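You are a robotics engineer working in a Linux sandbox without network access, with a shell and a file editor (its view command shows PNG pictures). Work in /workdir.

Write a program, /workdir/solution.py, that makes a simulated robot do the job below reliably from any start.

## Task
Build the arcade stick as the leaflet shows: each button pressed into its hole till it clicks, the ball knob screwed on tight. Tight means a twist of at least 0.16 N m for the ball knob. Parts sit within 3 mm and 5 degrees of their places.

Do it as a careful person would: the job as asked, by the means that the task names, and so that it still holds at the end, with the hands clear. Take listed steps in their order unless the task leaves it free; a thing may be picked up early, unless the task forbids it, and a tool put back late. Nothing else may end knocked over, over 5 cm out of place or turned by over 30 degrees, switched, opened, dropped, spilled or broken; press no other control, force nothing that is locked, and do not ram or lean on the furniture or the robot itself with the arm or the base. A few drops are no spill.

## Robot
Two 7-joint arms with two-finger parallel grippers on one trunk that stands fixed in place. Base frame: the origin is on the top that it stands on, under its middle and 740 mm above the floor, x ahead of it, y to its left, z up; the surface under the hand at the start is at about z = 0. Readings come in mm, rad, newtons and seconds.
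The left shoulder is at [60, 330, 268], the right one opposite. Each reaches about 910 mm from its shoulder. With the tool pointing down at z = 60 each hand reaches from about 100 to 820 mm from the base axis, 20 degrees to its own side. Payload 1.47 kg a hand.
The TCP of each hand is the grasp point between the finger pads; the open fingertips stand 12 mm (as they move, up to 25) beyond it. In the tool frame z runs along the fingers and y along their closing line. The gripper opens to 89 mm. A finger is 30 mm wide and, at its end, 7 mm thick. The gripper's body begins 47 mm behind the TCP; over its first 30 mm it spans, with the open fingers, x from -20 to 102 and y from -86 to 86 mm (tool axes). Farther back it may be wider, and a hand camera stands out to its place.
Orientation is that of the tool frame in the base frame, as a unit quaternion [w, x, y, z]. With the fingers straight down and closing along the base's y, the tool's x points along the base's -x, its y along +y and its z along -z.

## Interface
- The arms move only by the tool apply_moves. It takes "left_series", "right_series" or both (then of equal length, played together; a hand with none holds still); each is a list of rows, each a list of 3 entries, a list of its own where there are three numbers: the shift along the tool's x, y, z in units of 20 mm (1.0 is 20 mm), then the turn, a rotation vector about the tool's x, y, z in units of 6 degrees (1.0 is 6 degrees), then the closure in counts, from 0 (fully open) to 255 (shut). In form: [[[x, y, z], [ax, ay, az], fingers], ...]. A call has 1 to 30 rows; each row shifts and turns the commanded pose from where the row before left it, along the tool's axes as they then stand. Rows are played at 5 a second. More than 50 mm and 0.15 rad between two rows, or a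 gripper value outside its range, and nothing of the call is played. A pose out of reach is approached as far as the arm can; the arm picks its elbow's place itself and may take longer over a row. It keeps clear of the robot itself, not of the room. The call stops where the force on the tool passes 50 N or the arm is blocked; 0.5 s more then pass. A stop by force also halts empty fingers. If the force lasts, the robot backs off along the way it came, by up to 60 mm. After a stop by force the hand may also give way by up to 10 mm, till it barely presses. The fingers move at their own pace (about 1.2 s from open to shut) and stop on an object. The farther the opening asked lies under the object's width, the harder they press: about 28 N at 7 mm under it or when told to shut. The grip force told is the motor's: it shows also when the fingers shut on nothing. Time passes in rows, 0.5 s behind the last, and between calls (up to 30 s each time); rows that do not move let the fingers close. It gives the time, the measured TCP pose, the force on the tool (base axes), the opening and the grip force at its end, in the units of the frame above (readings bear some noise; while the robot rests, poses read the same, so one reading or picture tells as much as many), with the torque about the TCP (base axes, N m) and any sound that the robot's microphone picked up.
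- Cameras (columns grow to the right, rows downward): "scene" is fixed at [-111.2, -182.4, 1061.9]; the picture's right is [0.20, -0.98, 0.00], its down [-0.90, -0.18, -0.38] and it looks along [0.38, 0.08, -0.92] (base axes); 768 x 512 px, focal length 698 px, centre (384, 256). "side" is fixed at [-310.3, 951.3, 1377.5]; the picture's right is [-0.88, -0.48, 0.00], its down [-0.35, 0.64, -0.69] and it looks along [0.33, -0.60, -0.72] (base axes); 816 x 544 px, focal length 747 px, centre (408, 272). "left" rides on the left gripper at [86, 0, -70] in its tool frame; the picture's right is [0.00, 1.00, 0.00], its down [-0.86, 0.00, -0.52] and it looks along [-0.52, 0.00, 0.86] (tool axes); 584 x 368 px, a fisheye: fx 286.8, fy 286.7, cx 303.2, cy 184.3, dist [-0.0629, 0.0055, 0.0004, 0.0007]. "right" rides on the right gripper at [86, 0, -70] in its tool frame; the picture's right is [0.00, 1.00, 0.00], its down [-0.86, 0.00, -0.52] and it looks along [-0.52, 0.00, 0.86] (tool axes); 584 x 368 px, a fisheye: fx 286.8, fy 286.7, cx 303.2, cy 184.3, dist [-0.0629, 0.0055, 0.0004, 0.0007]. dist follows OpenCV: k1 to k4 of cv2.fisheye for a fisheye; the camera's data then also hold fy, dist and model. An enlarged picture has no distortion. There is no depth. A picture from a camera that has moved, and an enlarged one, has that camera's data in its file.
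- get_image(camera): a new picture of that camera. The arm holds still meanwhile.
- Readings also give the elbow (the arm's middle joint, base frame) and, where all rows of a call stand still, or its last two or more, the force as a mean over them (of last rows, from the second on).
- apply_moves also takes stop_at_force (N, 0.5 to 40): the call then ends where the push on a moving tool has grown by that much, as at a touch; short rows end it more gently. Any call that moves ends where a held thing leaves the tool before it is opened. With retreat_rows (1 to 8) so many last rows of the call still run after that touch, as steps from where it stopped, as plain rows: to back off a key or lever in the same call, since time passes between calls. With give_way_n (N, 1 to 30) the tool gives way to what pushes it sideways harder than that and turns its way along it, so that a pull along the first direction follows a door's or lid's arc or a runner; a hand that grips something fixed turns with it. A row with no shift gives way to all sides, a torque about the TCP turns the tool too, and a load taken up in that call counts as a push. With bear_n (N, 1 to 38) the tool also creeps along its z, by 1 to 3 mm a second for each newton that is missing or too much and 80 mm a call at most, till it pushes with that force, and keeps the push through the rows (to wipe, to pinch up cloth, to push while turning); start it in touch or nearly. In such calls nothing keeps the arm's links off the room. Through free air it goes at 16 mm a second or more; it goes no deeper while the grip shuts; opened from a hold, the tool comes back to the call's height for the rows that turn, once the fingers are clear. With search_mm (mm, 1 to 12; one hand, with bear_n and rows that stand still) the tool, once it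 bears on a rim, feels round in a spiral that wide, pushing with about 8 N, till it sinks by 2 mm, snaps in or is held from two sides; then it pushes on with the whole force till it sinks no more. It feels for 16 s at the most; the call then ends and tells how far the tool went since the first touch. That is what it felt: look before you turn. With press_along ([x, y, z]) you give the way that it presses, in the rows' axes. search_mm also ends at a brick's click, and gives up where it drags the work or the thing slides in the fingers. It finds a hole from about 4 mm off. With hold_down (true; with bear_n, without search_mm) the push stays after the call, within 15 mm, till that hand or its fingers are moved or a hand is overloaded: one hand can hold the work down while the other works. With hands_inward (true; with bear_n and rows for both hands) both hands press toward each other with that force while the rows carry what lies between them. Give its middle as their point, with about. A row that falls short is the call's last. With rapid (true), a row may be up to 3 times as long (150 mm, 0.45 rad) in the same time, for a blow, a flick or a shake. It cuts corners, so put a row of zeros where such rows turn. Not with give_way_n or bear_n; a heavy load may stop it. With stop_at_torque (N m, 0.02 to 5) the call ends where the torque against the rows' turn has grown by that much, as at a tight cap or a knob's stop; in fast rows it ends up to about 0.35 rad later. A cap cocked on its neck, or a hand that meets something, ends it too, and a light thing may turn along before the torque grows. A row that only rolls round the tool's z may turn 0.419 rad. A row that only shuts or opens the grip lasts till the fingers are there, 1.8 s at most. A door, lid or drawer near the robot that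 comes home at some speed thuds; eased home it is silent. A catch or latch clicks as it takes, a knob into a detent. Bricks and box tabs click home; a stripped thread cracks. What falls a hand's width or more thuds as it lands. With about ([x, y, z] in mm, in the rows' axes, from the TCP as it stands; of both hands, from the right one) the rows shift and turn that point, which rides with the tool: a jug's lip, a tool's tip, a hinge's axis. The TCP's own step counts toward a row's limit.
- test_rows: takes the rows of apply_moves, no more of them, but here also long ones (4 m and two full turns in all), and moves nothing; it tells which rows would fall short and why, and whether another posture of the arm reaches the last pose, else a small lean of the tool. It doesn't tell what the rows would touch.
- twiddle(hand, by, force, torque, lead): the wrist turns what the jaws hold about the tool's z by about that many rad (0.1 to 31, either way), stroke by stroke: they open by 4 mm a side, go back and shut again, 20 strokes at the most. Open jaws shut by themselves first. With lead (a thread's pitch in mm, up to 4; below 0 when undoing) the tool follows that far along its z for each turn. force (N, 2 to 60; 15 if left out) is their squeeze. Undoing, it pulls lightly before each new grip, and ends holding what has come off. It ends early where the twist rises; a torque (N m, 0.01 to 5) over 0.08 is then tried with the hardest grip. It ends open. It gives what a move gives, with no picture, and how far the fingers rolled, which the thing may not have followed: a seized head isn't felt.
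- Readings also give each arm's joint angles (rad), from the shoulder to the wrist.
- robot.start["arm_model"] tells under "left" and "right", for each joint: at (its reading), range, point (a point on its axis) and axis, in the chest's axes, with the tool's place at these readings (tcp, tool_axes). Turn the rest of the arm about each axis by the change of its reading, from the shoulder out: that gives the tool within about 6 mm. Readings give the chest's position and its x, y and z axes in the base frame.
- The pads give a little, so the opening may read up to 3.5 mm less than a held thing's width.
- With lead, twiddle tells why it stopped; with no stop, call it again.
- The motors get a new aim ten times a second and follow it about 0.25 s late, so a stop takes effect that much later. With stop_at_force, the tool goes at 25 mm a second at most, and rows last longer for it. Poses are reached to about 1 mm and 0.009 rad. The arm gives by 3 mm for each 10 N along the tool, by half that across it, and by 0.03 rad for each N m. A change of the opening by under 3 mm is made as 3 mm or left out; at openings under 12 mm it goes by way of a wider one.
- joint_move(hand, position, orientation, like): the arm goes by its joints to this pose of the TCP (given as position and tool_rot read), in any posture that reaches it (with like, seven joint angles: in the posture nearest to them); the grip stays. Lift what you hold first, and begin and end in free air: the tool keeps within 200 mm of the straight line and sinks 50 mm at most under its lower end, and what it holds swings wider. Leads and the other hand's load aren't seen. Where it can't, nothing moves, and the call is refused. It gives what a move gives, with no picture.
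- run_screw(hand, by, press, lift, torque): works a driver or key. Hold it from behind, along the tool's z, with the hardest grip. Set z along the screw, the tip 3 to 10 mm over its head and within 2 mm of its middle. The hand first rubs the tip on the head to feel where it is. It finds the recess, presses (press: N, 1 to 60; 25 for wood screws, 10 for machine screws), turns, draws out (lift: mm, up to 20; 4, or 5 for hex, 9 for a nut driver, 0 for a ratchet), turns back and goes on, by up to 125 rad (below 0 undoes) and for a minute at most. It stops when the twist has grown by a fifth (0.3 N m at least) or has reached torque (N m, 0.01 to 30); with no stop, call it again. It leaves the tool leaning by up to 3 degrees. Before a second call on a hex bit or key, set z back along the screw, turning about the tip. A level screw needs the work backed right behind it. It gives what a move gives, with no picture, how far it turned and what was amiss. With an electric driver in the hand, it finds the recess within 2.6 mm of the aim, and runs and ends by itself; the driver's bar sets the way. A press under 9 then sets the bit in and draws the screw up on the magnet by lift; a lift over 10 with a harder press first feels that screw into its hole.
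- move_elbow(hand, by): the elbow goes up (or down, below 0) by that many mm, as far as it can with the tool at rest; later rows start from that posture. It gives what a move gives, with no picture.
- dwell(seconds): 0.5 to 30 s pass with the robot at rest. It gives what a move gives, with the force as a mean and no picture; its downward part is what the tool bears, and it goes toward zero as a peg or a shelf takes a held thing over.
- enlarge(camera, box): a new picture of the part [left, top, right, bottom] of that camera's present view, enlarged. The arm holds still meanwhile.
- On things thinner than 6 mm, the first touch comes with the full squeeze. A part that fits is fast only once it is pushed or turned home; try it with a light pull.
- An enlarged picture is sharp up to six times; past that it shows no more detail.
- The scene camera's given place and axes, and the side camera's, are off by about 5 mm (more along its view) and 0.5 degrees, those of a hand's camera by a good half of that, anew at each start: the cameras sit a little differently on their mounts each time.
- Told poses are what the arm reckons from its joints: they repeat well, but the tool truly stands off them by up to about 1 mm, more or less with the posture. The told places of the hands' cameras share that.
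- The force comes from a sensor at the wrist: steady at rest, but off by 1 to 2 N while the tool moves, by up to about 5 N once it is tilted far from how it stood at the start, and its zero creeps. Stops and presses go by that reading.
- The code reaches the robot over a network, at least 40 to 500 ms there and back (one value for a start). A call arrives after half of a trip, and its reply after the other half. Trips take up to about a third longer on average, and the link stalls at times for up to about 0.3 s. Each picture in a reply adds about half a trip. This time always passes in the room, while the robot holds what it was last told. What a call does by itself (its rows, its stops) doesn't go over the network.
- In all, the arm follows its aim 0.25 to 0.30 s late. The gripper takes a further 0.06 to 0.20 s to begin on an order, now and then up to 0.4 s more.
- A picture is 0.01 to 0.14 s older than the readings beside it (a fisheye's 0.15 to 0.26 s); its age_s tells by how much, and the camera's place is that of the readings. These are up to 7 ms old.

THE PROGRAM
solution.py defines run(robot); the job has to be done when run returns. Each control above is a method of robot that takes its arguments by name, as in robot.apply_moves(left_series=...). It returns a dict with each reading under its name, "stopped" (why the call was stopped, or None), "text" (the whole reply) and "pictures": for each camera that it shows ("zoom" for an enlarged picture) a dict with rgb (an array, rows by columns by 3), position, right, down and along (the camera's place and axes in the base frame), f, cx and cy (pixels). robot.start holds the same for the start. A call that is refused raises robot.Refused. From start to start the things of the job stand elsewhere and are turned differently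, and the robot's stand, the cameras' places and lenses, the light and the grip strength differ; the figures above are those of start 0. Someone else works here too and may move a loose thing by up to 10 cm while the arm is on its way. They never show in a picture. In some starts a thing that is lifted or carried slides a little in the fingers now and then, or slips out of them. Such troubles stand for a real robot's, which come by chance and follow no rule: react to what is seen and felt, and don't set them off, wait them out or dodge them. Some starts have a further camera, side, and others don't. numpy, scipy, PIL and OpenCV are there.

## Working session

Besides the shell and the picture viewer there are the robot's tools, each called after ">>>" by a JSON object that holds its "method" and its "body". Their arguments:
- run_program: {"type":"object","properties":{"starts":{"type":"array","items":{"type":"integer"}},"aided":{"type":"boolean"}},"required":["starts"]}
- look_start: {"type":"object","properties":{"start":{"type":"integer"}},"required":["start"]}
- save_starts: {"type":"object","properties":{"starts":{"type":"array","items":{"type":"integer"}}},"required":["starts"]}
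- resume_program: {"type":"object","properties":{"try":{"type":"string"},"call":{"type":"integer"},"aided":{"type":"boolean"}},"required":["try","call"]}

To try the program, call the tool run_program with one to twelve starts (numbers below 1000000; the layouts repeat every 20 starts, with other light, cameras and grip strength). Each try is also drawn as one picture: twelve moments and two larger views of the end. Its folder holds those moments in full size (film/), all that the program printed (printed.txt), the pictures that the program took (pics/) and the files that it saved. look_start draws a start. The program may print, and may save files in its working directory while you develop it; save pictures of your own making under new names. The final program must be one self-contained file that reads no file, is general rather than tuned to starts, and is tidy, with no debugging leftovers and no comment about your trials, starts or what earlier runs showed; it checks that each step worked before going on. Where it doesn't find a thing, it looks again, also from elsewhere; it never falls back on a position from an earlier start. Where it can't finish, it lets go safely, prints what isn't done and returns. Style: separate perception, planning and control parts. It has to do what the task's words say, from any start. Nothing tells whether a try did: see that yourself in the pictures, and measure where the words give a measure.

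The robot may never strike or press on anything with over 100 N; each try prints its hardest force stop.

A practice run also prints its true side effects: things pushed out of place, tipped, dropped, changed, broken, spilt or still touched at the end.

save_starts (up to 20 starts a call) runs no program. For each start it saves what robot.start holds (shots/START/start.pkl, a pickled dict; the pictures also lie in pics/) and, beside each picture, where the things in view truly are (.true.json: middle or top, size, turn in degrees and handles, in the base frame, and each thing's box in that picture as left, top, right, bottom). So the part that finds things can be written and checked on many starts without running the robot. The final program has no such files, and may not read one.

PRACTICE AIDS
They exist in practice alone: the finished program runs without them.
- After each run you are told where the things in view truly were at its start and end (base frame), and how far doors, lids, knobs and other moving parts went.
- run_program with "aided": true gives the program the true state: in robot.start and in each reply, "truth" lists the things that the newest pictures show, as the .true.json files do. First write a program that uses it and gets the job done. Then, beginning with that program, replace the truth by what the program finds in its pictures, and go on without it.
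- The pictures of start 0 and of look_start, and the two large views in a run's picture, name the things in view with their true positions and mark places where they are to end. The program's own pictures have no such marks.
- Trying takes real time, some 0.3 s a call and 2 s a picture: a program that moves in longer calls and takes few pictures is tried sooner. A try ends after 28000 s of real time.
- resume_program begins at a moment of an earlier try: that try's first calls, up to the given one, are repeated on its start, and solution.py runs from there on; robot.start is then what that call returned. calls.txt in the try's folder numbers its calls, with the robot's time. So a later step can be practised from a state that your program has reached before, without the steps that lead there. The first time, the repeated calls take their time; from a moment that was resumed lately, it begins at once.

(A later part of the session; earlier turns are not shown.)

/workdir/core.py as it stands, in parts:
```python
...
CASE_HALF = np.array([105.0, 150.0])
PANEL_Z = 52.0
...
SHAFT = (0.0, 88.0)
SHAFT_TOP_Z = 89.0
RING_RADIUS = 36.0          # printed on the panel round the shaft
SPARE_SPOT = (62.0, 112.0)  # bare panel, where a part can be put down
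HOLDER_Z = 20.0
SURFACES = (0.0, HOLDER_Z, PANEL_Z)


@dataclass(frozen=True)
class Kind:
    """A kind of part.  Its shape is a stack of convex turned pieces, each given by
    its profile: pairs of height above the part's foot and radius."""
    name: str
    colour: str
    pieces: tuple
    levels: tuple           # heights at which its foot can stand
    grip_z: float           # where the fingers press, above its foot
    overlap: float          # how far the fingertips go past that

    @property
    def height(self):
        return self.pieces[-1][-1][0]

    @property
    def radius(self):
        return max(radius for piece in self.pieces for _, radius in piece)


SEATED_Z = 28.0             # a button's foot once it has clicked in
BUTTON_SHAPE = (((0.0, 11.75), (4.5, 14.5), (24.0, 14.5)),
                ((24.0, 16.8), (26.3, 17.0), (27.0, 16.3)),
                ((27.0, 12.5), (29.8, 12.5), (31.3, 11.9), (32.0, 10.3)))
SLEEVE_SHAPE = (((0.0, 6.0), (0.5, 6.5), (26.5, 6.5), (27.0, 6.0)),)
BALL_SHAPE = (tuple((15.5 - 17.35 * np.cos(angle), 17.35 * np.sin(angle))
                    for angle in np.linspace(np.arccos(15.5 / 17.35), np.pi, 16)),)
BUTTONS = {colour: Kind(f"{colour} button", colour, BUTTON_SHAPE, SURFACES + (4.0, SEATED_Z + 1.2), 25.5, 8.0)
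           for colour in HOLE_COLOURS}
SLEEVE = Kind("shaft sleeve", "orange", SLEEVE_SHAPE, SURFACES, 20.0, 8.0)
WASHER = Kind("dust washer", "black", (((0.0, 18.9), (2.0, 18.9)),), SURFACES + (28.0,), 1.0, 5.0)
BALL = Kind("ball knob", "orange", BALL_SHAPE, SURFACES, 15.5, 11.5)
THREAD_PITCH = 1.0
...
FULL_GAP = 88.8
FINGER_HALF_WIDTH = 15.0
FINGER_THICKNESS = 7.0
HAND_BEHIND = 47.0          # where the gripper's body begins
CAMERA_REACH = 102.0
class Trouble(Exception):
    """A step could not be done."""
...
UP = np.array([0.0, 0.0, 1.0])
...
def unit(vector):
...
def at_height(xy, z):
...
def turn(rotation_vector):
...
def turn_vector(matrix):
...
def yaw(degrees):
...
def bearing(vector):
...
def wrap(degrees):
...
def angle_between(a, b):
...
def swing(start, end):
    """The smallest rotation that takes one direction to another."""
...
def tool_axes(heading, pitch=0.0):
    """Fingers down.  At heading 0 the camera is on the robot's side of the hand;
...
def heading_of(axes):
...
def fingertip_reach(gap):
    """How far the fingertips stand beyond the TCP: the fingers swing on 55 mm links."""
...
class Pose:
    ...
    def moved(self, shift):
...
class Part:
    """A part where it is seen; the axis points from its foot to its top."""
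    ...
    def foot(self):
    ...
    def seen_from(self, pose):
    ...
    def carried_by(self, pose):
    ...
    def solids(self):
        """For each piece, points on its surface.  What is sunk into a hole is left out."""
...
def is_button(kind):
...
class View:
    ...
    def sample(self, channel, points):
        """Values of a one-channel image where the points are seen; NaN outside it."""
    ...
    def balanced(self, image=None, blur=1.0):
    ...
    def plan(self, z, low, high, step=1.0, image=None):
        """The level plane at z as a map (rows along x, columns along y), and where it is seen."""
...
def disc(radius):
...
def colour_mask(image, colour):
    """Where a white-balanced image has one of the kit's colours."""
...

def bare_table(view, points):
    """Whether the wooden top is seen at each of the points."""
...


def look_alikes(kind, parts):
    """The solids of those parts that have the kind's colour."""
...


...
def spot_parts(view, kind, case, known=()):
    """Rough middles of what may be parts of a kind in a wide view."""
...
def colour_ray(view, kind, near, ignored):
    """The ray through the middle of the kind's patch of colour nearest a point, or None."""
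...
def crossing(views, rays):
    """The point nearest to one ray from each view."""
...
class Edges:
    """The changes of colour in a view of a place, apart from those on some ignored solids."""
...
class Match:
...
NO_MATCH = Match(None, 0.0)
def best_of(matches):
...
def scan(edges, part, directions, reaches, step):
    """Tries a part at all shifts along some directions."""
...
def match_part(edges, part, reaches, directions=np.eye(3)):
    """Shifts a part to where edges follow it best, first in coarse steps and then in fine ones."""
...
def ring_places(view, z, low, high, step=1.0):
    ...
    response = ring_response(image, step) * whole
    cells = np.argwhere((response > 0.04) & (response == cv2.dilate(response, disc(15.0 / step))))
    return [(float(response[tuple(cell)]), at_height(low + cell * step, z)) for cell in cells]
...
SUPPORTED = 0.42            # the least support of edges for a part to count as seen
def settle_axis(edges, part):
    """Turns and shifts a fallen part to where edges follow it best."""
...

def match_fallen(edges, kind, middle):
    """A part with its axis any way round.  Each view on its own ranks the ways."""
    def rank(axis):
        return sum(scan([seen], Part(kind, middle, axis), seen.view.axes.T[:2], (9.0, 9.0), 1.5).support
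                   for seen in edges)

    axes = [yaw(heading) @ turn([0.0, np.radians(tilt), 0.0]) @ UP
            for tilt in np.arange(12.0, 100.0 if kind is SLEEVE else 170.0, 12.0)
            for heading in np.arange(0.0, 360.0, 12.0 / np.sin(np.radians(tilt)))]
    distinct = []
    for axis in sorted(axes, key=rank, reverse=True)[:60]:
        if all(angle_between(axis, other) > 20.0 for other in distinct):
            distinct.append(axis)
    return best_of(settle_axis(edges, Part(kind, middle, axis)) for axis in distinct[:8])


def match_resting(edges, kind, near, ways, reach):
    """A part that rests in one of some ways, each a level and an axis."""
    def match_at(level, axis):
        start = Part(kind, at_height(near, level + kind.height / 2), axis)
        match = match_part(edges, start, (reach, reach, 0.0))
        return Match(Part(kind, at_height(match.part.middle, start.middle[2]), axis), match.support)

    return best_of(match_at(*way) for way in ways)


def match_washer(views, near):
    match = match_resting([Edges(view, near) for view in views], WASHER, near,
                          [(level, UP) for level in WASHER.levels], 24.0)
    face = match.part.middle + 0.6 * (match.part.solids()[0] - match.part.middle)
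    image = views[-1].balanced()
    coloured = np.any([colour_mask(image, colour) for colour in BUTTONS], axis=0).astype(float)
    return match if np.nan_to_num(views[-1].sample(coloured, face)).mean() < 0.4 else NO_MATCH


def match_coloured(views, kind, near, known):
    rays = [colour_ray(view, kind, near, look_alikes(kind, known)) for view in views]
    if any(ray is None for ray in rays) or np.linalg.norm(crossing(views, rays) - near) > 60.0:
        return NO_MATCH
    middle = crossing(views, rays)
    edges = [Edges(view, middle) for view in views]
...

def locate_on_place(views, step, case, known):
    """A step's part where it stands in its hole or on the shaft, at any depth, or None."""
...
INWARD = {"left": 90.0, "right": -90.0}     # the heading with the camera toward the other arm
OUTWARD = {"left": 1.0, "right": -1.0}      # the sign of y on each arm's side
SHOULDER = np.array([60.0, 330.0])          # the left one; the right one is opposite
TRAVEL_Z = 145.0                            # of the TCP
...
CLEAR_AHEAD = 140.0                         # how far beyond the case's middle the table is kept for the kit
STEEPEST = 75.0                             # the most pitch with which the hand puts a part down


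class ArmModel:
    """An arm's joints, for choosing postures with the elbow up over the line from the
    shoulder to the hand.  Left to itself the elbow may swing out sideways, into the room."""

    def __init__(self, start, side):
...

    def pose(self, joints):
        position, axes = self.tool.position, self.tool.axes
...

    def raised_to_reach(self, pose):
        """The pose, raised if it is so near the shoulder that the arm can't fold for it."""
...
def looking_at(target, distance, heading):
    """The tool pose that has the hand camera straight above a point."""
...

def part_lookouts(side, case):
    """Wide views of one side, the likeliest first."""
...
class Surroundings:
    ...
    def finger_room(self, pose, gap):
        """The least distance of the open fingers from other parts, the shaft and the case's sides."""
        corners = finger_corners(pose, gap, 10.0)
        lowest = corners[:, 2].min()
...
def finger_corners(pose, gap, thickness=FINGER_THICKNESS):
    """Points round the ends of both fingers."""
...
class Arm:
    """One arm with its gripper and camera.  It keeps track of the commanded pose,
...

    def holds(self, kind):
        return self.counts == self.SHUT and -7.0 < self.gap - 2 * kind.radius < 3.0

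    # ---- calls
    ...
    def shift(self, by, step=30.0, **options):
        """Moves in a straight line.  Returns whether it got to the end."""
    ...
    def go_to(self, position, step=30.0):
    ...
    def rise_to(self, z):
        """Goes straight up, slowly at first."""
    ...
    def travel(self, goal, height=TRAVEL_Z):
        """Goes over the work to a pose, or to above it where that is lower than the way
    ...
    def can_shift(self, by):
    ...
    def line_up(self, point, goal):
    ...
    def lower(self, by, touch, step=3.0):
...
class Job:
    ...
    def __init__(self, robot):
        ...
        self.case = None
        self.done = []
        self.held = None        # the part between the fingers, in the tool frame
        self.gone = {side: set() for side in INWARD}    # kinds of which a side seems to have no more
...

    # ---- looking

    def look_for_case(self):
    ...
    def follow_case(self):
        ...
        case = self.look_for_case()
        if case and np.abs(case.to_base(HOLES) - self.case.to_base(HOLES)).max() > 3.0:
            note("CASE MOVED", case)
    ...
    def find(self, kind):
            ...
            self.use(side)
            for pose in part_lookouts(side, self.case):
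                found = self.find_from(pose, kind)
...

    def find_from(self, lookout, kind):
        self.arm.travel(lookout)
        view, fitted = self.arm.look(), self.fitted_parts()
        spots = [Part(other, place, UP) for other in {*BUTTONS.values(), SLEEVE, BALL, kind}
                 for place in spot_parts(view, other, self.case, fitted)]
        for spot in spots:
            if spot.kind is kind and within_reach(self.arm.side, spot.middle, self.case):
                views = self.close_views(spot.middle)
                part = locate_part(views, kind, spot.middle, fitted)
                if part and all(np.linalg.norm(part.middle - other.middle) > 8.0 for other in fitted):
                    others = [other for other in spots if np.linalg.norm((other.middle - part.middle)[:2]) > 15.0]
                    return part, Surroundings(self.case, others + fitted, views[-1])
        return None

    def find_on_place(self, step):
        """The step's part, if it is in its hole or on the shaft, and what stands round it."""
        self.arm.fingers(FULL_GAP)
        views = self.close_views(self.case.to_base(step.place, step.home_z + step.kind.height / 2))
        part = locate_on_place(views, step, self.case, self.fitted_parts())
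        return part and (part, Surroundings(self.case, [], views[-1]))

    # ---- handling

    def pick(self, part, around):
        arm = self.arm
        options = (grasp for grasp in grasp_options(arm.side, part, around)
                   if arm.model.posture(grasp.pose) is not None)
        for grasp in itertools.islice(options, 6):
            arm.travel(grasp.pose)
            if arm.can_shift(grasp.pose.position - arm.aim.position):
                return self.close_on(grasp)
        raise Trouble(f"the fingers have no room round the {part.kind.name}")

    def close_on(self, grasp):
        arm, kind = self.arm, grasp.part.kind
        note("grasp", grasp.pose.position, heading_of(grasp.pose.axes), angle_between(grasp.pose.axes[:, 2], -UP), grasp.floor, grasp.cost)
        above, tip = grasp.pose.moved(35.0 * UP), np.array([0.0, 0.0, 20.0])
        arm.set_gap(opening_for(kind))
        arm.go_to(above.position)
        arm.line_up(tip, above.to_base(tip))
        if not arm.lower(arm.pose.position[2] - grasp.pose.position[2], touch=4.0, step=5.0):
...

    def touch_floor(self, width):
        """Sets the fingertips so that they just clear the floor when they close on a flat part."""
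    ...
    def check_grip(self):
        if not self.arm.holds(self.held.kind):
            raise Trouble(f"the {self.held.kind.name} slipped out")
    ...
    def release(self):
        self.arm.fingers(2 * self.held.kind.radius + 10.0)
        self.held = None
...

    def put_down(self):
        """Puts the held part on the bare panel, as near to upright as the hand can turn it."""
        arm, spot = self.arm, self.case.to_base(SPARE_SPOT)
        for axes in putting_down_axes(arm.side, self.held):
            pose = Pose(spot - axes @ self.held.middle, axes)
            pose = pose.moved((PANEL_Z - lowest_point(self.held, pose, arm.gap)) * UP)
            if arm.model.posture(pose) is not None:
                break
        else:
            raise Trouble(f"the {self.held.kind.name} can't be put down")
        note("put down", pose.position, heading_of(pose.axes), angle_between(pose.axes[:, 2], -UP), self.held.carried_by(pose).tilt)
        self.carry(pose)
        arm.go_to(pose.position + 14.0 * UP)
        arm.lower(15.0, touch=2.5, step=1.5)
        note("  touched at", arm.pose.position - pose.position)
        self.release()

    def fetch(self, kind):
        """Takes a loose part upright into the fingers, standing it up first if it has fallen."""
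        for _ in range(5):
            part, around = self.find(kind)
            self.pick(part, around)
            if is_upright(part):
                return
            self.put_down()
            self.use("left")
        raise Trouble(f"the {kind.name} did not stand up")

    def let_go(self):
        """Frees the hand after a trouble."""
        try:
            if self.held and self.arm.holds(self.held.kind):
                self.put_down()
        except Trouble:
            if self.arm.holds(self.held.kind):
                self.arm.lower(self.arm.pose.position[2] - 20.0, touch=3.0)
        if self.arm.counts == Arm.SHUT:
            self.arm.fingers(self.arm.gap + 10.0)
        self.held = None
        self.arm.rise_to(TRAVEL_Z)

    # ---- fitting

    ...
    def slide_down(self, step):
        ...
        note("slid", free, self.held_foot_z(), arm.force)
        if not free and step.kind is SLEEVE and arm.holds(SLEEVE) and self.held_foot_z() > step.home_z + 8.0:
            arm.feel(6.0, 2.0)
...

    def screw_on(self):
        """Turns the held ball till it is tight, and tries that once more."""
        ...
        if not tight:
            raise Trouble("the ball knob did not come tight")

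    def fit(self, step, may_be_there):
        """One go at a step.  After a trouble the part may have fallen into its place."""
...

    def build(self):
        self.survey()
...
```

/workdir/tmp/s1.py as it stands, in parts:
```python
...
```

```bash
cd /workdir; python3 - <<'E'
def sub(p,*pairs):
    s=open(p).read()
    for a,b in zip(pairs[::2],pairs[1::2]):
        assert s.count(a)==1,(p,a,s.count(a))
        s=s.replace(a,b)
    open(p,'w').write(s)
def between(p,a,b,new):
    s=open(p).read(); i=s.index(a); j=s.index(b,i) if b else len(s)
    open(p,'w').write(s[:i]+new+s[j:])

sub('src/00_head.py',
'''SPARE_SPOT = (62.0, 112.0)  # bare panel, where a part can be put down
HOLDER_Z = 20.0
''','''KEYS = ((83.0, -71.0), (83.0, -93.0), (83.0, -115.0))   # small controls that must not be pressed
SPARE_SPOT = (62.0, 112.0)  # bare panel, where a part can be put down
HOLDER_HALF = np.array([95.0, 65.0])
HOLDER_Z = 20.0
''',
'''WASHER = Kind("dust washer", "black", (((0.0, 18.9), (2.0, 18.9)),), SURFACES + (28.0,), 1.0, 5.0)
''','''WASHER = Kind("dust washer", "black", WASHER_SHAPE, SURFACES + (28.0,), 1.0, 5.0)
''',
'''BALL_SHAPE = (''','''WASHER_SHAPE = (((0.0, 18.9), (1.9, 18.9)), ((1.9, 7.3), (2.0, 7.3)))     # the second piece draws its bore
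BALL_SHAPE = (''')

between('src/10_geometry.py','@dataclass\nclass Case:','@dataclass\nclass Part:','''@dataclass
class Block:
    """Something with a rectangular outline that stands on the table."""
    middle: np.ndarray
    heading: float
    half = np.zeros(2)
    top = 0.0

    def to_base(self, xy, z=PANEL_Z):
        return at_height(self.middle + np.asarray(xy, float) @ yaw(self.heading)[:2, :2].T, z)

    def to_local(self, points):
        return (np.asarray(points, float)[..., :2] - self.middle) @ yaw(self.heading)[:2, :2]

    def covers(self, points, margin=0.0):
        return np.all(np.abs(self.to_local(points)) < self.half + margin, axis=-1)


class Case(Block):
    half, top = CASE_HALF, PANEL_Z


class Holder(Block):
    half, top = HOLDER_HALF, HOLDER_Z


''')
sub('src/10_geometry.py',
'''    @property
    def grip_point(self):
        return self.foot + self.kind.grip_z * self.axis
''','''    @property
    def grip_point(self):
        """Near its top, or near its foot if it is upside down."""
        return self.middle + (self.kind.grip_z - self.kind.height / 2) * (self.axis if self.tilt < 110.0 else -self.axis)
''')

between('src/24_parts.py','def bare_table','def look_alikes','''def find_holder(view, case):
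    """The grey holder of parts, if the whole of it is in a wide view."""
    low, high = case.middle - [200.0, 450.0], case.middle + [200.0, 450.0]
    _, saturation, _ = cv2.split(cv2.cvtColor(view.balanced() / 255.0, cv2.COLOR_RGB2HSV))
    image, seen = view.plan(HOLDER_Z, low, high, image=saturation)
    beside = ~case.covers(np.moveaxis(np.indices(seen.shape), 0, -1) + low, 14.0)
    grey = cv2.morphologyEx(((image < 0.3) & seen & beside).astype(np.uint8), cv2.MORPH_OPEN, disc(2.0))
    for contour in cv2.findContours(grey, cv2.RETR_EXTERNAL, cv2.CHAIN_APPROX_NONE)[0]:
        corners = cv2.boxPoints(cv2.minAreaRect(contour))[:, ::-1] + low
        long, short = sorted(np.diff(corners[:3], axis=0), key=np.linalg.norm, reverse=True)
        if np.abs(np.linalg.norm([long, short], axis=1) - 2 * HOLDER_HALF).max() < 10.0:
            return Holder(corners.mean(axis=0), bearing(long))
    return None


''')

between('src/28_locate.py','def match_fallen','def locate_on_place','''def match_fallen(edges, kind, middle):
    """A part with its axis any way round.  Each view on its own ranks the ways."""
    def rank(axis):
        return sum(scan([seen], Part(kind, middle, axis), seen.view.axes.T[:2], (9.0, 9.0), 1.5).support
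                   for seen in edges)

    axes = [yaw(heading) @ turn([0.0, np.radians(tilt), 0.0]) @ UP
            for tilt in np.arange(12.0, 170.0 if is_button(kind) else 100.0 if kind is SLEEVE else 80.0, 12.0)
            for heading in np.arange(0.0, 360.0, 12.0 / np.sin(np.radians(tilt)))]
    distinct = []
    for axis in sorted(axes, key=rank, reverse=True)[:60]:
        if all(angle_between(axis, other) > 20.0 for other in distinct):
            distinct.append(axis)
    return best_of(settle_axis(edges, Part(kind, middle, axis)) for axis in distinct[:8])


def match_resting(edges, kind, near, case):
    """A part that stands on one of its ends."""
    def match_at(level, axis):
        start = Part(kind, at_height(near, level + kind.height / 2), axis)
        match = match_part(edges, start, (reach, reach, 0.0))
        part = Part(kind, at_height(match.part.middle, start.middle[2]), axis)
        return Match(part, match.support) if case.covers(part.middle) == (part.middle[2] > 42.0) else NO_MATCH

    reach = 24.0 if kind is WASHER else 13.0
    return best_of([match_at(level, UP) for level in kind.levels]
                   + [match_at(level, -UP) for level in SURFACES if is_button(kind)])


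def middle_by_colour(views, kind, near, known):
    rays = [colour_ray(view, kind, near, look_alikes(kind, known)) for view in views]
    if any(ray is None for ray in rays) or np.linalg.norm(crossing(views, rays) - near) > 60.0:
        return None
    return crossing(views, rays)


def has_button_colour(view, part):
    face = part.middle + 0.6 * (part.solids()[0] - part.middle)
    coloured = np.any([colour_mask(view.balanced(), colour) for colour in BUTTONS], axis=0)
    return np.nan_to_num(view.sample(coloured.astype(float), face)).mean() > 0.4


def locate_part(views, kind, near, case, known):
    """A part's place and axis from close views from different sides, or None."""
    middle = near if kind is WASHER else middle_by_colour(views, kind, near, known)
    if middle is None:
        return None
    panel = np.clip(case.to_local(middle) + list(itertools.product((-70.0, 70.0), repeat=2)), -CASE_HALF, CASE_HALF)
    edges = [Edges(view, middle, [case.to_base(panel)] if middle[2] < 38.0 and not case.covers(middle) else [])
             for view in views]
    match = match_resting(edges, kind, middle, case)
    if match.support < (0.62 if kind is SLEEVE else 0.5) and kind is not BALL:
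        fallen = match_fallen(edges, kind, middle)
        match = fallen if fallen.support > match.support + 0.03 else match
    note("match", kind.name, match.support, match.part)
    if match.support < SUPPORTED or kind is WASHER and has_button_colour(views[-1], match.part):
        return None
    return match.part


''')
sub('src/26_washer.py','(response > 0.04)','(response > 0.08)')

between('src/30_plan.py','    def pose(self, joints):','    def raised_to_reach','''    def _carried(self, pose, joints):
        """Where a pose that rides on the arm goes with the first joints at these angles."""
        count = len(joints)
        turns = turn(self.axes[:count] * (joints - self.at[:count])[:, None])
        for point, rotation in zip(self.points[:count][::-1], turns[::-1]):
            pose = Pose(point + rotation @ (pose.position - point), rotation @ pose.axes)
        return pose

    def pose(self, joints):
        return self._carried(self.tool, joints)

    def elbow_out(self, joints):
        """How far the elbow stands out sideways from the shoulder."""
        elbow = self._carried(Pose(self.points[3], np.eye(3)), joints[:3]).position
        return abs(elbow[1]) - abs(self.points[0][1])

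    def _solve(self, pose, guess):
        """The joint angles for a pose with the upper arm rolled as in a guess, or None."""
        def errors(free):
            reached = self.pose(np.insert(free, 2, guess[2]))
            return np.append((reached.position - pose.position) / 300.0, turn_vector(reached.axes @ pose.axes.T))

        fit = least_squares(errors, np.delete(guess, 2), method="lm")
        joints = np.insert(fit.x, 2, guess[2])
        joints[6] = np.radians(wrap(np.degrees(joints[6])))
        inside = np.all((joints > self.limits[:, 0]) & (joints < self.limits[:, 1]))
        return joints if inside and fit.cost < 1e-6 else None

    def posture(self, pose):
        """The joint angles for a pose with the upper arm rolled no more than it takes to keep the elbow in."""
        ahead = np.radians(bearing(pose.position - self.points[0])) * np.sign(self.axes[0] @ UP)
        joints = np.array([ahead, -0.2, 0.0, 2.3, 0.0, 1.0, 0.0])
        to_turn = wrap(heading_of(pose.axes) - heading_of(self.pose(joints).axes))
        joints[6] = np.radians(to_turn) * np.sign(self.axes[6] @ -self.tool.axes[:, 2])
        joints = self._solve(pose, joints)
        while joints is not None and self.elbow_out(joints) > ELBOW_ROOM:
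            rolled = [self._solve(pose, joints + roll * np.eye(7)[2]) for roll in (-0.15, 0.15)]
            joints = next((other for other in rolled
                           if other is not None and self.elbow_out(other) < self.elbow_out(joints)), None)
        return joints

''')
sub('src/30_plan.py',
'''STEEPEST = 75.0                             # the most pitch with which the hand puts a part down
''','''ELBOW_ROOM = 100.0                          # how far an elbow may stand out sideways from its shoulder
LEANING = 6.0                               # degrees from which a part has to be stood up
''',
'''    """An arm's joints, for choosing postures with the elbow up over the line from the
    shoulder to the hand.  Left to itself the elbow may swing out sideways, into the room."""
''','''    """An arm's joints, for choosing postures with the elbow up and in.
    Left to itself the elbow may swing out sideways, into the room."""
''')
between('src/30_plan.py','def part_lookouts',None,'''def part_lookouts(side, case, case_first):
    """Wide views of the holder, the case and the table round them."""
    places = [(0.0, 290.0, 320.0), (0.0, 60.0, 400.0), (0.0, 400.0, 340.0), (-60.0, 180.0, 400.0)]
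    return [looking_at(case.to_base([x, y * OUTWARD[side]], 0.0), distance, INWARD[side])
            for x, y, distance in (places[1::-1] + places[2:] if case_first else places)]


def close_looks(side, place, case):
    """Two poses that show a place from different sides; the second is right over it.
    Close beside the case the camera is turned away from it."""
    x, y = case.to_local(place)
    beside = 0.0 < y * OUTWARD[side] - CASE_HALF[1] < 30.0
    over = Pose(at_height(place, max(TRAVEL_Z, place[2] + 85.0)), tool_axes(-INWARD[side] if beside else INWARD[side]))
    return [over.moved([-85.0 if x > 25.0 else 85.0, 0.0, 0.0]), over]


def within_reach(side, place, case):
    """Whether a place is in the part of the table where an arm fetches parts."""
    x, y = case.to_local(place)
    from_shoulder = np.linalg.norm(place[:2] - SHOULDER * [1.0, OUTWARD[side]])
    return -230.0 < x < CLEAR_AHEAD + 20.0 and -CASE_HALF[1] < y * OUTWARD[side] < 520.0 and from_shoulder > 120.0


# ---- grasps

def finger_points(pose, gap):
    """Points round the ends of both fingers and a little way up them."""
    return pose.to_base([(x, side * (gap / 2 + y), fingertip_reach(gap) - back) for side in (-1, 1)
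                         for x in np.linspace(-FINGER_HALF_WIDTH, FINGER_HALF_WIDTH, 7)
                         for y, back in ((0.0, 0.0), (FINGER_THICKNESS, 0.0), (12.0, 12.0), (16.0, 28.0))])


def hand_points(pose, gap):
    """Points on the camera, the knuckles, the gripper's body and the wrist."""
    camera = [(x, y, -HAND_BEHIND) for x in (50.0, 75.0, CAMERA_REACH) for y in (-22.0, 0.0, 22.0)]
    knuckles = [(x, side * (gap / 2 + y), -HAND_BEHIND) for x in (-20.0, 20.0) for side in (-1, 1)
                for y in (0.0, 21.0, 42.0)]
    back = [(x, y, z) for x, z in ((-25.0, -80.0), (-40.0, -110.0), (-48.0, -170.0), (-48.0, -250.0))
            for y in (-30.0, 0.0, 30.0)]
    return pose.to_base(camera + knuckles + back)


@dataclass
class Surroundings:
    """What stands round a part that is to be picked up or put down."""
    case: Case
    holders: list
    posts: list             # each a middle, a radius and the height of its top

    def height(self, points, margin):
        """How high things stand within a margin of some points."""
        fixtures = [(self.case.to_base(SHAFT), 6.5, SHAFT_TOP_Z)]
        fixtures += [(self.case.to_base(key), 8.0, PANEL_Z + 10.0) for key in KEYS]
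        heights = [block.top * block.covers(points, margin) for block in (self.case, *self.holders)]
        heights += [top * (np.linalg.norm(points[:, :2] - middle[:2], axis=1) < radius + margin)
                    for middle, radius, top in fixtures + self.posts]
        return np.max(heights + [TRAVEL_Z * (self.case.to_local(points)[:, 0] > CLEAR_AHEAD + 10.0)], axis=0)

    def headroom(self, pose, gaps, margin):
        """How far the hand could sink from a pose with its fingers at some openings."""
        fingers = np.vstack([finger_points(pose, gap) for gap in gaps])
        hand = hand_points(pose, max(gaps))
        return min((fingers[:, 2] - self.height(fingers, margin)).min(),
                   (hand[:, 2] - np.maximum(self.height(hand, 12.0), 48.0)).min() - 6.0)


def posts_of(parts, doubt=0.0):
    """Upright cylinders round the pieces of some parts, taller by a doubt about their heights."""
    return [(part.middle, max(radius for _, radius in piece), part.foot[2] + piece[-1][0] + doubt)
            for part in parts for piece in part.kind.pieces]


@dataclass
class Grasp:
    part: Part
    pose: Pose
    width: float
    cost: float = 0.0

    @property
    def opening(self):
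        return max(self.width + 13.0, 28.0)

    def overlap(self, pose):
        """How far the fingertips go past the part's grip point from a pose."""
        return fingertip_reach(self.width) - pose.to_local(self.part.grip_point)[2]

    def is_like(self, other):
        return (np.linalg.norm(self.pose.position - other.pose.position) < 5.0
                and np.linalg.norm(turn_vector(self.pose.axes @ other.pose.axes.T)) < 0.2)


def approaches(side, part):
    """The part, its width, the hand's heading and pitch, and a cost, for each way to come at it.
    A fallen part is best taken with the camera toward its top, to be stood up by pitching the hand."""
    kind = part.kind
    if not LEANING < part.tilt < 180.0 - LEANING:
        best = 0.0 if part.tilt < 90.0 else -12.0
        return [(part, 2 * kind.radius, INWARD[side] + change, pitch, abs(change) / 30.0 + abs(pitch - best))
                for change in range(-165, 181, 15) for pitch in (0.0, -4.0, -8.0, -12.0, -16.0, -22.0)]
    ends = [part] + ([Part(kind, part.middle, -part.axis)] if kind is SLEEVE else [])
    across = [(end, 2 * kind.radius, bearing(end.axis) + change, pitch, cost + abs(pitch - best) / 5.0)
              for end in ends for change, best, cost in ((180.0, -10.0, 0.0), (0.0, 0.0, 6.0))
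              for pitch in (-20.0, -10.0, 0.0, 10.0, 20.0)]
    lengthwise = [(part, kind.height, bearing(part.axis) + change, pitch, 25.0 + abs(pitch) / 2.0)
                  for change in (-90.0, 90.0) for pitch in (-20.0, -10.0, 0.0, 10.0, 20.0)]
    return across + (lengthwise if abs(part.tilt - 90.0) < 15.0 else [])


def grasp_options(side, part, around, failed):
    """Ways to grip a part as deeply as what is under the hand allows, the best first."""
    kind, options = part.kind, []
    for end, width, heading, pitch, cost in approaches(side, part):
        axes = tool_axes(heading, pitch)
        middle = end.middle + axes[:, 1] * ((end.middle - end.grip_point) @ axes[:, 1]) + end.grip_point - end.middle
        for aside, (margin, risk) in itertools.product((0.0, 5.0, -5.0, 10.0, -10.0), ((6.0, 0.0), (1.5, 8.0))):
            grasp = Grasp(end, Pose(middle - axes @ [aside, 0.0, fingertip_reach(width) - kind.overlap], axes), width)
            room = around.headroom(grasp.pose, (width, grasp.opening), margin)
            grasp.pose = grasp.pose.moved(UP * max(0.0, 1.5 - room))
            overlap = grasp.overlap(grasp.pose)
            grasp.cost = (cost + risk + 2.0 * abs(aside) + 0.5 * (kind.overlap - overlap) + 5.0 * max(0.0, 3.0 - overlap)
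                          + 20.0 * sum(grasp.is_like(other) for other in failed))
            if overlap > -1.0:
                options.append(grasp)
    return sorted(options, key=lambda grasp: grasp.cost)


# ---- placing

def gripped(part, tool):
    """A part in the tool's frame, once the fingers have centred it and turned it square to their pads."""
    held = part.seen_from(tool)
    square = [0.0, 1.0, 0.0] if abs(held.axis[1]) > 0.7 else [1.0, 0.0, 1.0]
    return Part(part.kind, held.middle * [1.0, 0.0, 1.0], unit(held.axis * square))


def is_home(part, step):
    return part.foot[2] < step.home_z + 2.5


def carrying_pose(held, foot, heading):
    """The tool pose that stands a held part, given in the tool frame, upright with its foot at a point."""
    axes = tool_axes(heading)
    axes = swing(axes @ held.axis, UP) @ axes
    return Pose(foot - axes @ held.foot, axes)


def lowest_point(held, tool, gap):
    """The height of the lowest point of a held part and the fingers."""
    return min(held.carried_by(tool.moved(200.0 * UP)).lowest - 200.0, finger_points(tool, gap)[:, 2].min())


def putting_down_poses(side, held, gap, around):
    """Poses in which a held part can be let go on the spare spot, the most useful first:
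    standing, or else lying with its top where the left hand can take it to stand it up."""
    options = []
    for heading, pitch in itertools.product((90.0, -90.0, 0.0, 180.0), np.arange(-30.0, 76.0, 2.5)):
        axes = tool_axes(heading, pitch)
        pose = Pose(around.case.to_base(SPARE_SPOT) - axes @ held.middle, axes)
        pose = pose.moved((PANEL_Z - lowest_point(held, pose, gap)) * UP)
        part = held.carried_by(pose)
        costs = [(part.tilt, 0.0, 18.0), (abs(part.tilt - 85.0), 150.0 + 50.0 * part.axis[1], 22.0)]
        cost = min([extra + off for off, extra, leeway in costs if off < leeway] + [300.0 + abs(part.tilt - 85.0)])
        if around.headroom(pose, (gap + 10.0,), 1.5) > -0.5:
            options.append((cost + abs(wrap(heading - INWARD[side])) / 90.0, pose))
    return [pose for _, pose in sorted(options, key=lambda option: option[0])]
''')
sub('src/30_plan.py','middle = end.middle + axes[:, 1] * ((end.middle - end.grip_point) @ axes[:, 1]) + end.grip_point - end.middle',
 'middle = end.middle if width == kind.height else end.grip_point')

sub('src/40_arm.py','''    def holds(self, kind):
        return self.counts == self.SHUT and -7.0 < self.gap - 2 * kind.radius < 3.0
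''','''    @property
    def holding(self):
        return self.counts == self.SHUT and self.gap > 5.0
''')

p='src/50_job.py'
sub(p,'''        self.done = []
''','''        self.holders = {}
        self.done = []
        self.astray = False     # whether the part of this step may have been left on the case
        self.failed = []        # grasps of this step that came to nothing
''',
'''    # ---- looking
''','''    def surroundings(self, spots=()):
        return Surroundings(self.case, [holder for holder in self.holders.values() if holder],
                            posts_of(self.fitted_parts()) + posts_of(spots, 12.0))

    # ---- looking
''',
'.max() > 3.0:','.max() > 6.0:',
'part_lookouts(side, self.case)','part_lookouts(side, self.case, self.astray)')
between(p,'    def find_from','    def touch_floor','''    def find_from(self, lookout, kind):
        side, fitted = self.arm.side, self.fitted_parts()
        self.arm.travel(lookout)
        view = self.arm.look()
        self.holders[side] = find_holder(view, self.case) or self.holders.get(side)
        spots = [Part(other, place, UP) for other in {*BUTTONS.values(), SLEEVE, BALL, kind}
                 for place in spot_parts(view, other, self.case, fitted)]
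        likely = [spot.middle for spot in spots if spot.kind is kind and within_reach(side, spot.middle, self.case)]
        for place in sorted(likely[:3], key=lambda place: not (self.astray and self.case.covers(place))):
            part = locate_part(self.close_views(place), kind, place, self.case, fitted)
            if part and all(np.linalg.norm(part.middle - other.middle) > 8.0 for other in fitted):
                return part, [spot for spot in spots if spot.kind is not WASHER
                              and np.linalg.norm((spot.middle - part.middle)[:2]) > 15.0]
        return None

    def find_on_place(self, step):
        """The step's part, if it is in its hole or on the shaft."""
        self.arm.fingers(FULL_GAP)
        views = self.close_views(self.case.to_base(step.place, step.home_z + step.kind.height / 2))
        return locate_on_place(views, step, self.case, self.fitted_parts())

    # ---- handling

    def pick(self, part, neighbours=()):
        arm = self.arm
        options = (grasp for grasp in grasp_options(arm.side, part, self.surroundings(neighbours), self.failed)
                   if arm.model.posture(grasp.pose) is not None)
        for grasp in itertools.islice(options, 6):
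            arm.travel(grasp.pose)
            if arm.can_shift(grasp.pose.position - arm.aim.position):
                self.failed.append(grasp)
                self.close_on(grasp)
                self.failed.pop()
                return
        raise Trouble(f"the fingers have no room round the {part.kind.name}")

    def close_on(self, grasp):
        arm, kind = self.arm, grasp.part.kind
        note("grasp", grasp.pose.position, heading_of(grasp.pose.axes), angle_between(grasp.pose.axes[:, 2], -UP), grasp.overlap(grasp.pose), grasp.cost)
        above, tip = grasp.pose.moved(35.0 * UP), np.array([0.0, 0.0, 20.0])
        arm.set_gap(grasp.opening)
        arm.go_to(above.position)
        arm.line_up(tip, above.to_base(tip))
        if not arm.lower(arm.pose.position[2] - grasp.pose.position[2], touch=4.0, step=5.0):
            arm.shift(arm.pose.position + 2.0 * UP - arm.aim.position)
            note("MET", grasp.overlap(arm.pose))
            if grasp.overlap(arm.pose) < min(1.0, grasp.overlap(grasp.pose) - 2.0):
                raise Trouble(f"the fingers met something on the way down to the {kind.name}")
        if kind is WASHER and grasp.overlap(grasp.pose) < 1.0:
            self.touch_floor(grasp.width)
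        arm.fingers(0.0)
        note("gripped", arm.gap, arm.pose.position - grasp.pose.position, arm.force)
        if not (arm.holding and -9.0 < arm.gap - grasp.width < 3.0):
            raise Trouble(f"the fingers missed the {kind.name}")
        self.held = gripped(grasp.part, arm.pose)

''')
sub(p,'if not self.arm.holds(self.held.kind):','if not self.arm.holding:',
'self.arm.fingers(2 * self.held.kind.radius + 10.0)','self.arm.fingers(self.arm.gap + 11.0)',
'arm.holds(SLEEVE)','arm.holding','finger_corners(','finger_points(')
between(p,'    def put_down','    # ---- fitting','''    def put_down(self):
        """Puts the held part on the bare panel, as near to upright as the hand can turn it."""
        arm, self.astray = self.arm, True
        poses = putting_down_poses(arm.side, self.held, arm.gap, self.surroundings())
        pose = next((pose for pose in poses if arm.model.posture(pose) is not None), None)
        if pose is None:
            raise Trouble(f"the {self.held.kind.name} can't be put down")
        note("put down", pose.position, heading_of(pose.axes), angle_between(pose.axes[:, 2], -UP), self.held.carried_by(pose).tilt)
        self.carry(pose)
        arm.go_to(pose.position + 14.0 * UP)
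        arm.lower(15.0, touch=2.5, step=1.5)
        note("  touched at", arm.pose.position - pose.position)
        self.release()

    def fetch(self, kind):
        """Takes a loose part upright into the fingers, standing it up first if it has fallen."""
        for _ in range(5):
            part, neighbours = self.find(kind)
            self.pick(part, neighbours)
            if part.tilt <= LEANING or kind is WASHER and angle_between(self.held.axis, -UP) < 25.0:
                return
            self.put_down()
            self.use("left")
        raise Trouble(f"the {kind.name} did not stand up")

    def let_go(self):
        """Frees the hand after a trouble."""
        try:
            if self.held and self.arm.holding:
                self.put_down()
        except Trouble:
            if self.arm.holding:
                self.arm.lower(self.arm.pose.position[2] - 20.0, touch=3.0)
        if self.arm.counts == Arm.SHUT:
            self.arm.fingers(self.arm.gap + 11.0)
        self.held = None
        self.arm.rise_to(TRAVEL_Z)

''')
between(p,'    def fit(self','    def build','''    def fit(self, step):
        """One go at a step.  After a trouble the part may have fallen into its place."""
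        part = self.find_on_place(step) if self.astray else None
        if part is None:
            self.fetch(step.kind)
            self.enter(step)
        elif step.kind is BALL or not (is_button(step.kind) or is_home(part, step)):
            self.pick(part)
        if self.held:
            (self.screw_on if step.kind is BALL else self.slide_down)(step)
            part = self.find_on_place(step)
        if part and is_button(step.kind):
            self.press_home(step, part)
        elif not part or not is_home(part, step):
            raise Trouble(f"the {step.kind.name} is not in its place")

    def do_step(self, step):
        self.astray, self.failed = False, []
        for attempt in range(ATTEMPTS):
            try:
                if attempt:
                    self.let_go()
                    self.follow_case()
                self.fit(step)
            except Trouble as trouble:
                note("TROUBLE", str(trouble))
                self.astray = True
                if attempt == ATTEMPTS - 1:
                    raise
            else:
                self.done.append(step)
                self.gone[self.arm.side].add(step.kind)
                note("DONE", step.kind.name)
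                return

''')
sub(p,'def screw_on(self):','def screw_on(self, step):','raise Trouble("the ball knob did not come tight")','raise Trouble(f"the {step.kind.name} did not come tight")')
E
./build.sh tmp/dev.py tmp/sab.py tmp/s1.py; python3 -m pyflakes core.py 2>&1 | head; python3 tmp/v6.py
cat > tmp/v14.py <<'E'
from rec import *
import time
np.set_printoptions(precision=1,suppress=True,linewidth=150)
# holders
seen=0;errs=[]
for run in runs('019*','020*','023*'):
    last=None
    for r in load(run,['spot_parts']):
        if r['n']==last: continue
        last=r['n']; view,kind,case,known=r['args']
        h=find_holder(view,case); first=abs(abs(case.to_local(view.origin)[1])-290)<8
        T=[t for t in r['truth']['T'] if 'holder' in t[0] and (t[1][1]>case.middle[1])==((h.middle[1] if h else view.origin[1])>case.middle[1])]
        if h and T: errs.append((*(h.middle-T[0][1][:2]),(h.heading-T[0][3]-90+90)%180-90,first))
        elif first and not h: print('none',r['run'],r['n'])
errs=np.array(errs)
for f in (1,0):
    e=errs[errs[:,3]==f]; print(len(e),e.mean(axis=0),e.std(axis=0),np.abs(e).max(axis=0))
E
python3 tmp/v14.py 2>&1 | tail -20
```

```text
python3.13: No module named pyflakes
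242 [-0.4 -0.2 -0.   1. ] [1.  0.8 0.2 0. ] [3.7 2.3 0.6 1. ]
111 [-0.3  0.4 -0.   0. ] [1.2 1.8 0.3 0. ] [4.6 3.7 1.  0. ]Traceback (most recent call last):
  File "/workdir/tmp/v6.py", line 8, in <module>
    P=[parking_pose(side),*calibration_poses(side,case),*case_lookouts(side),*part_lookouts(side,case),*close_looks(side,case.to_base([-67,280*OUTWARD[side]],26),case),*close_looks(side,case.to_base([-67,380*OUTWARD[side]],26),case)]
                                                                              ~~~~~~~~~~~~~^^^^^^^^^^^
TypeError: part_lookouts() missing 1 required positional argument: 'case_first'
```

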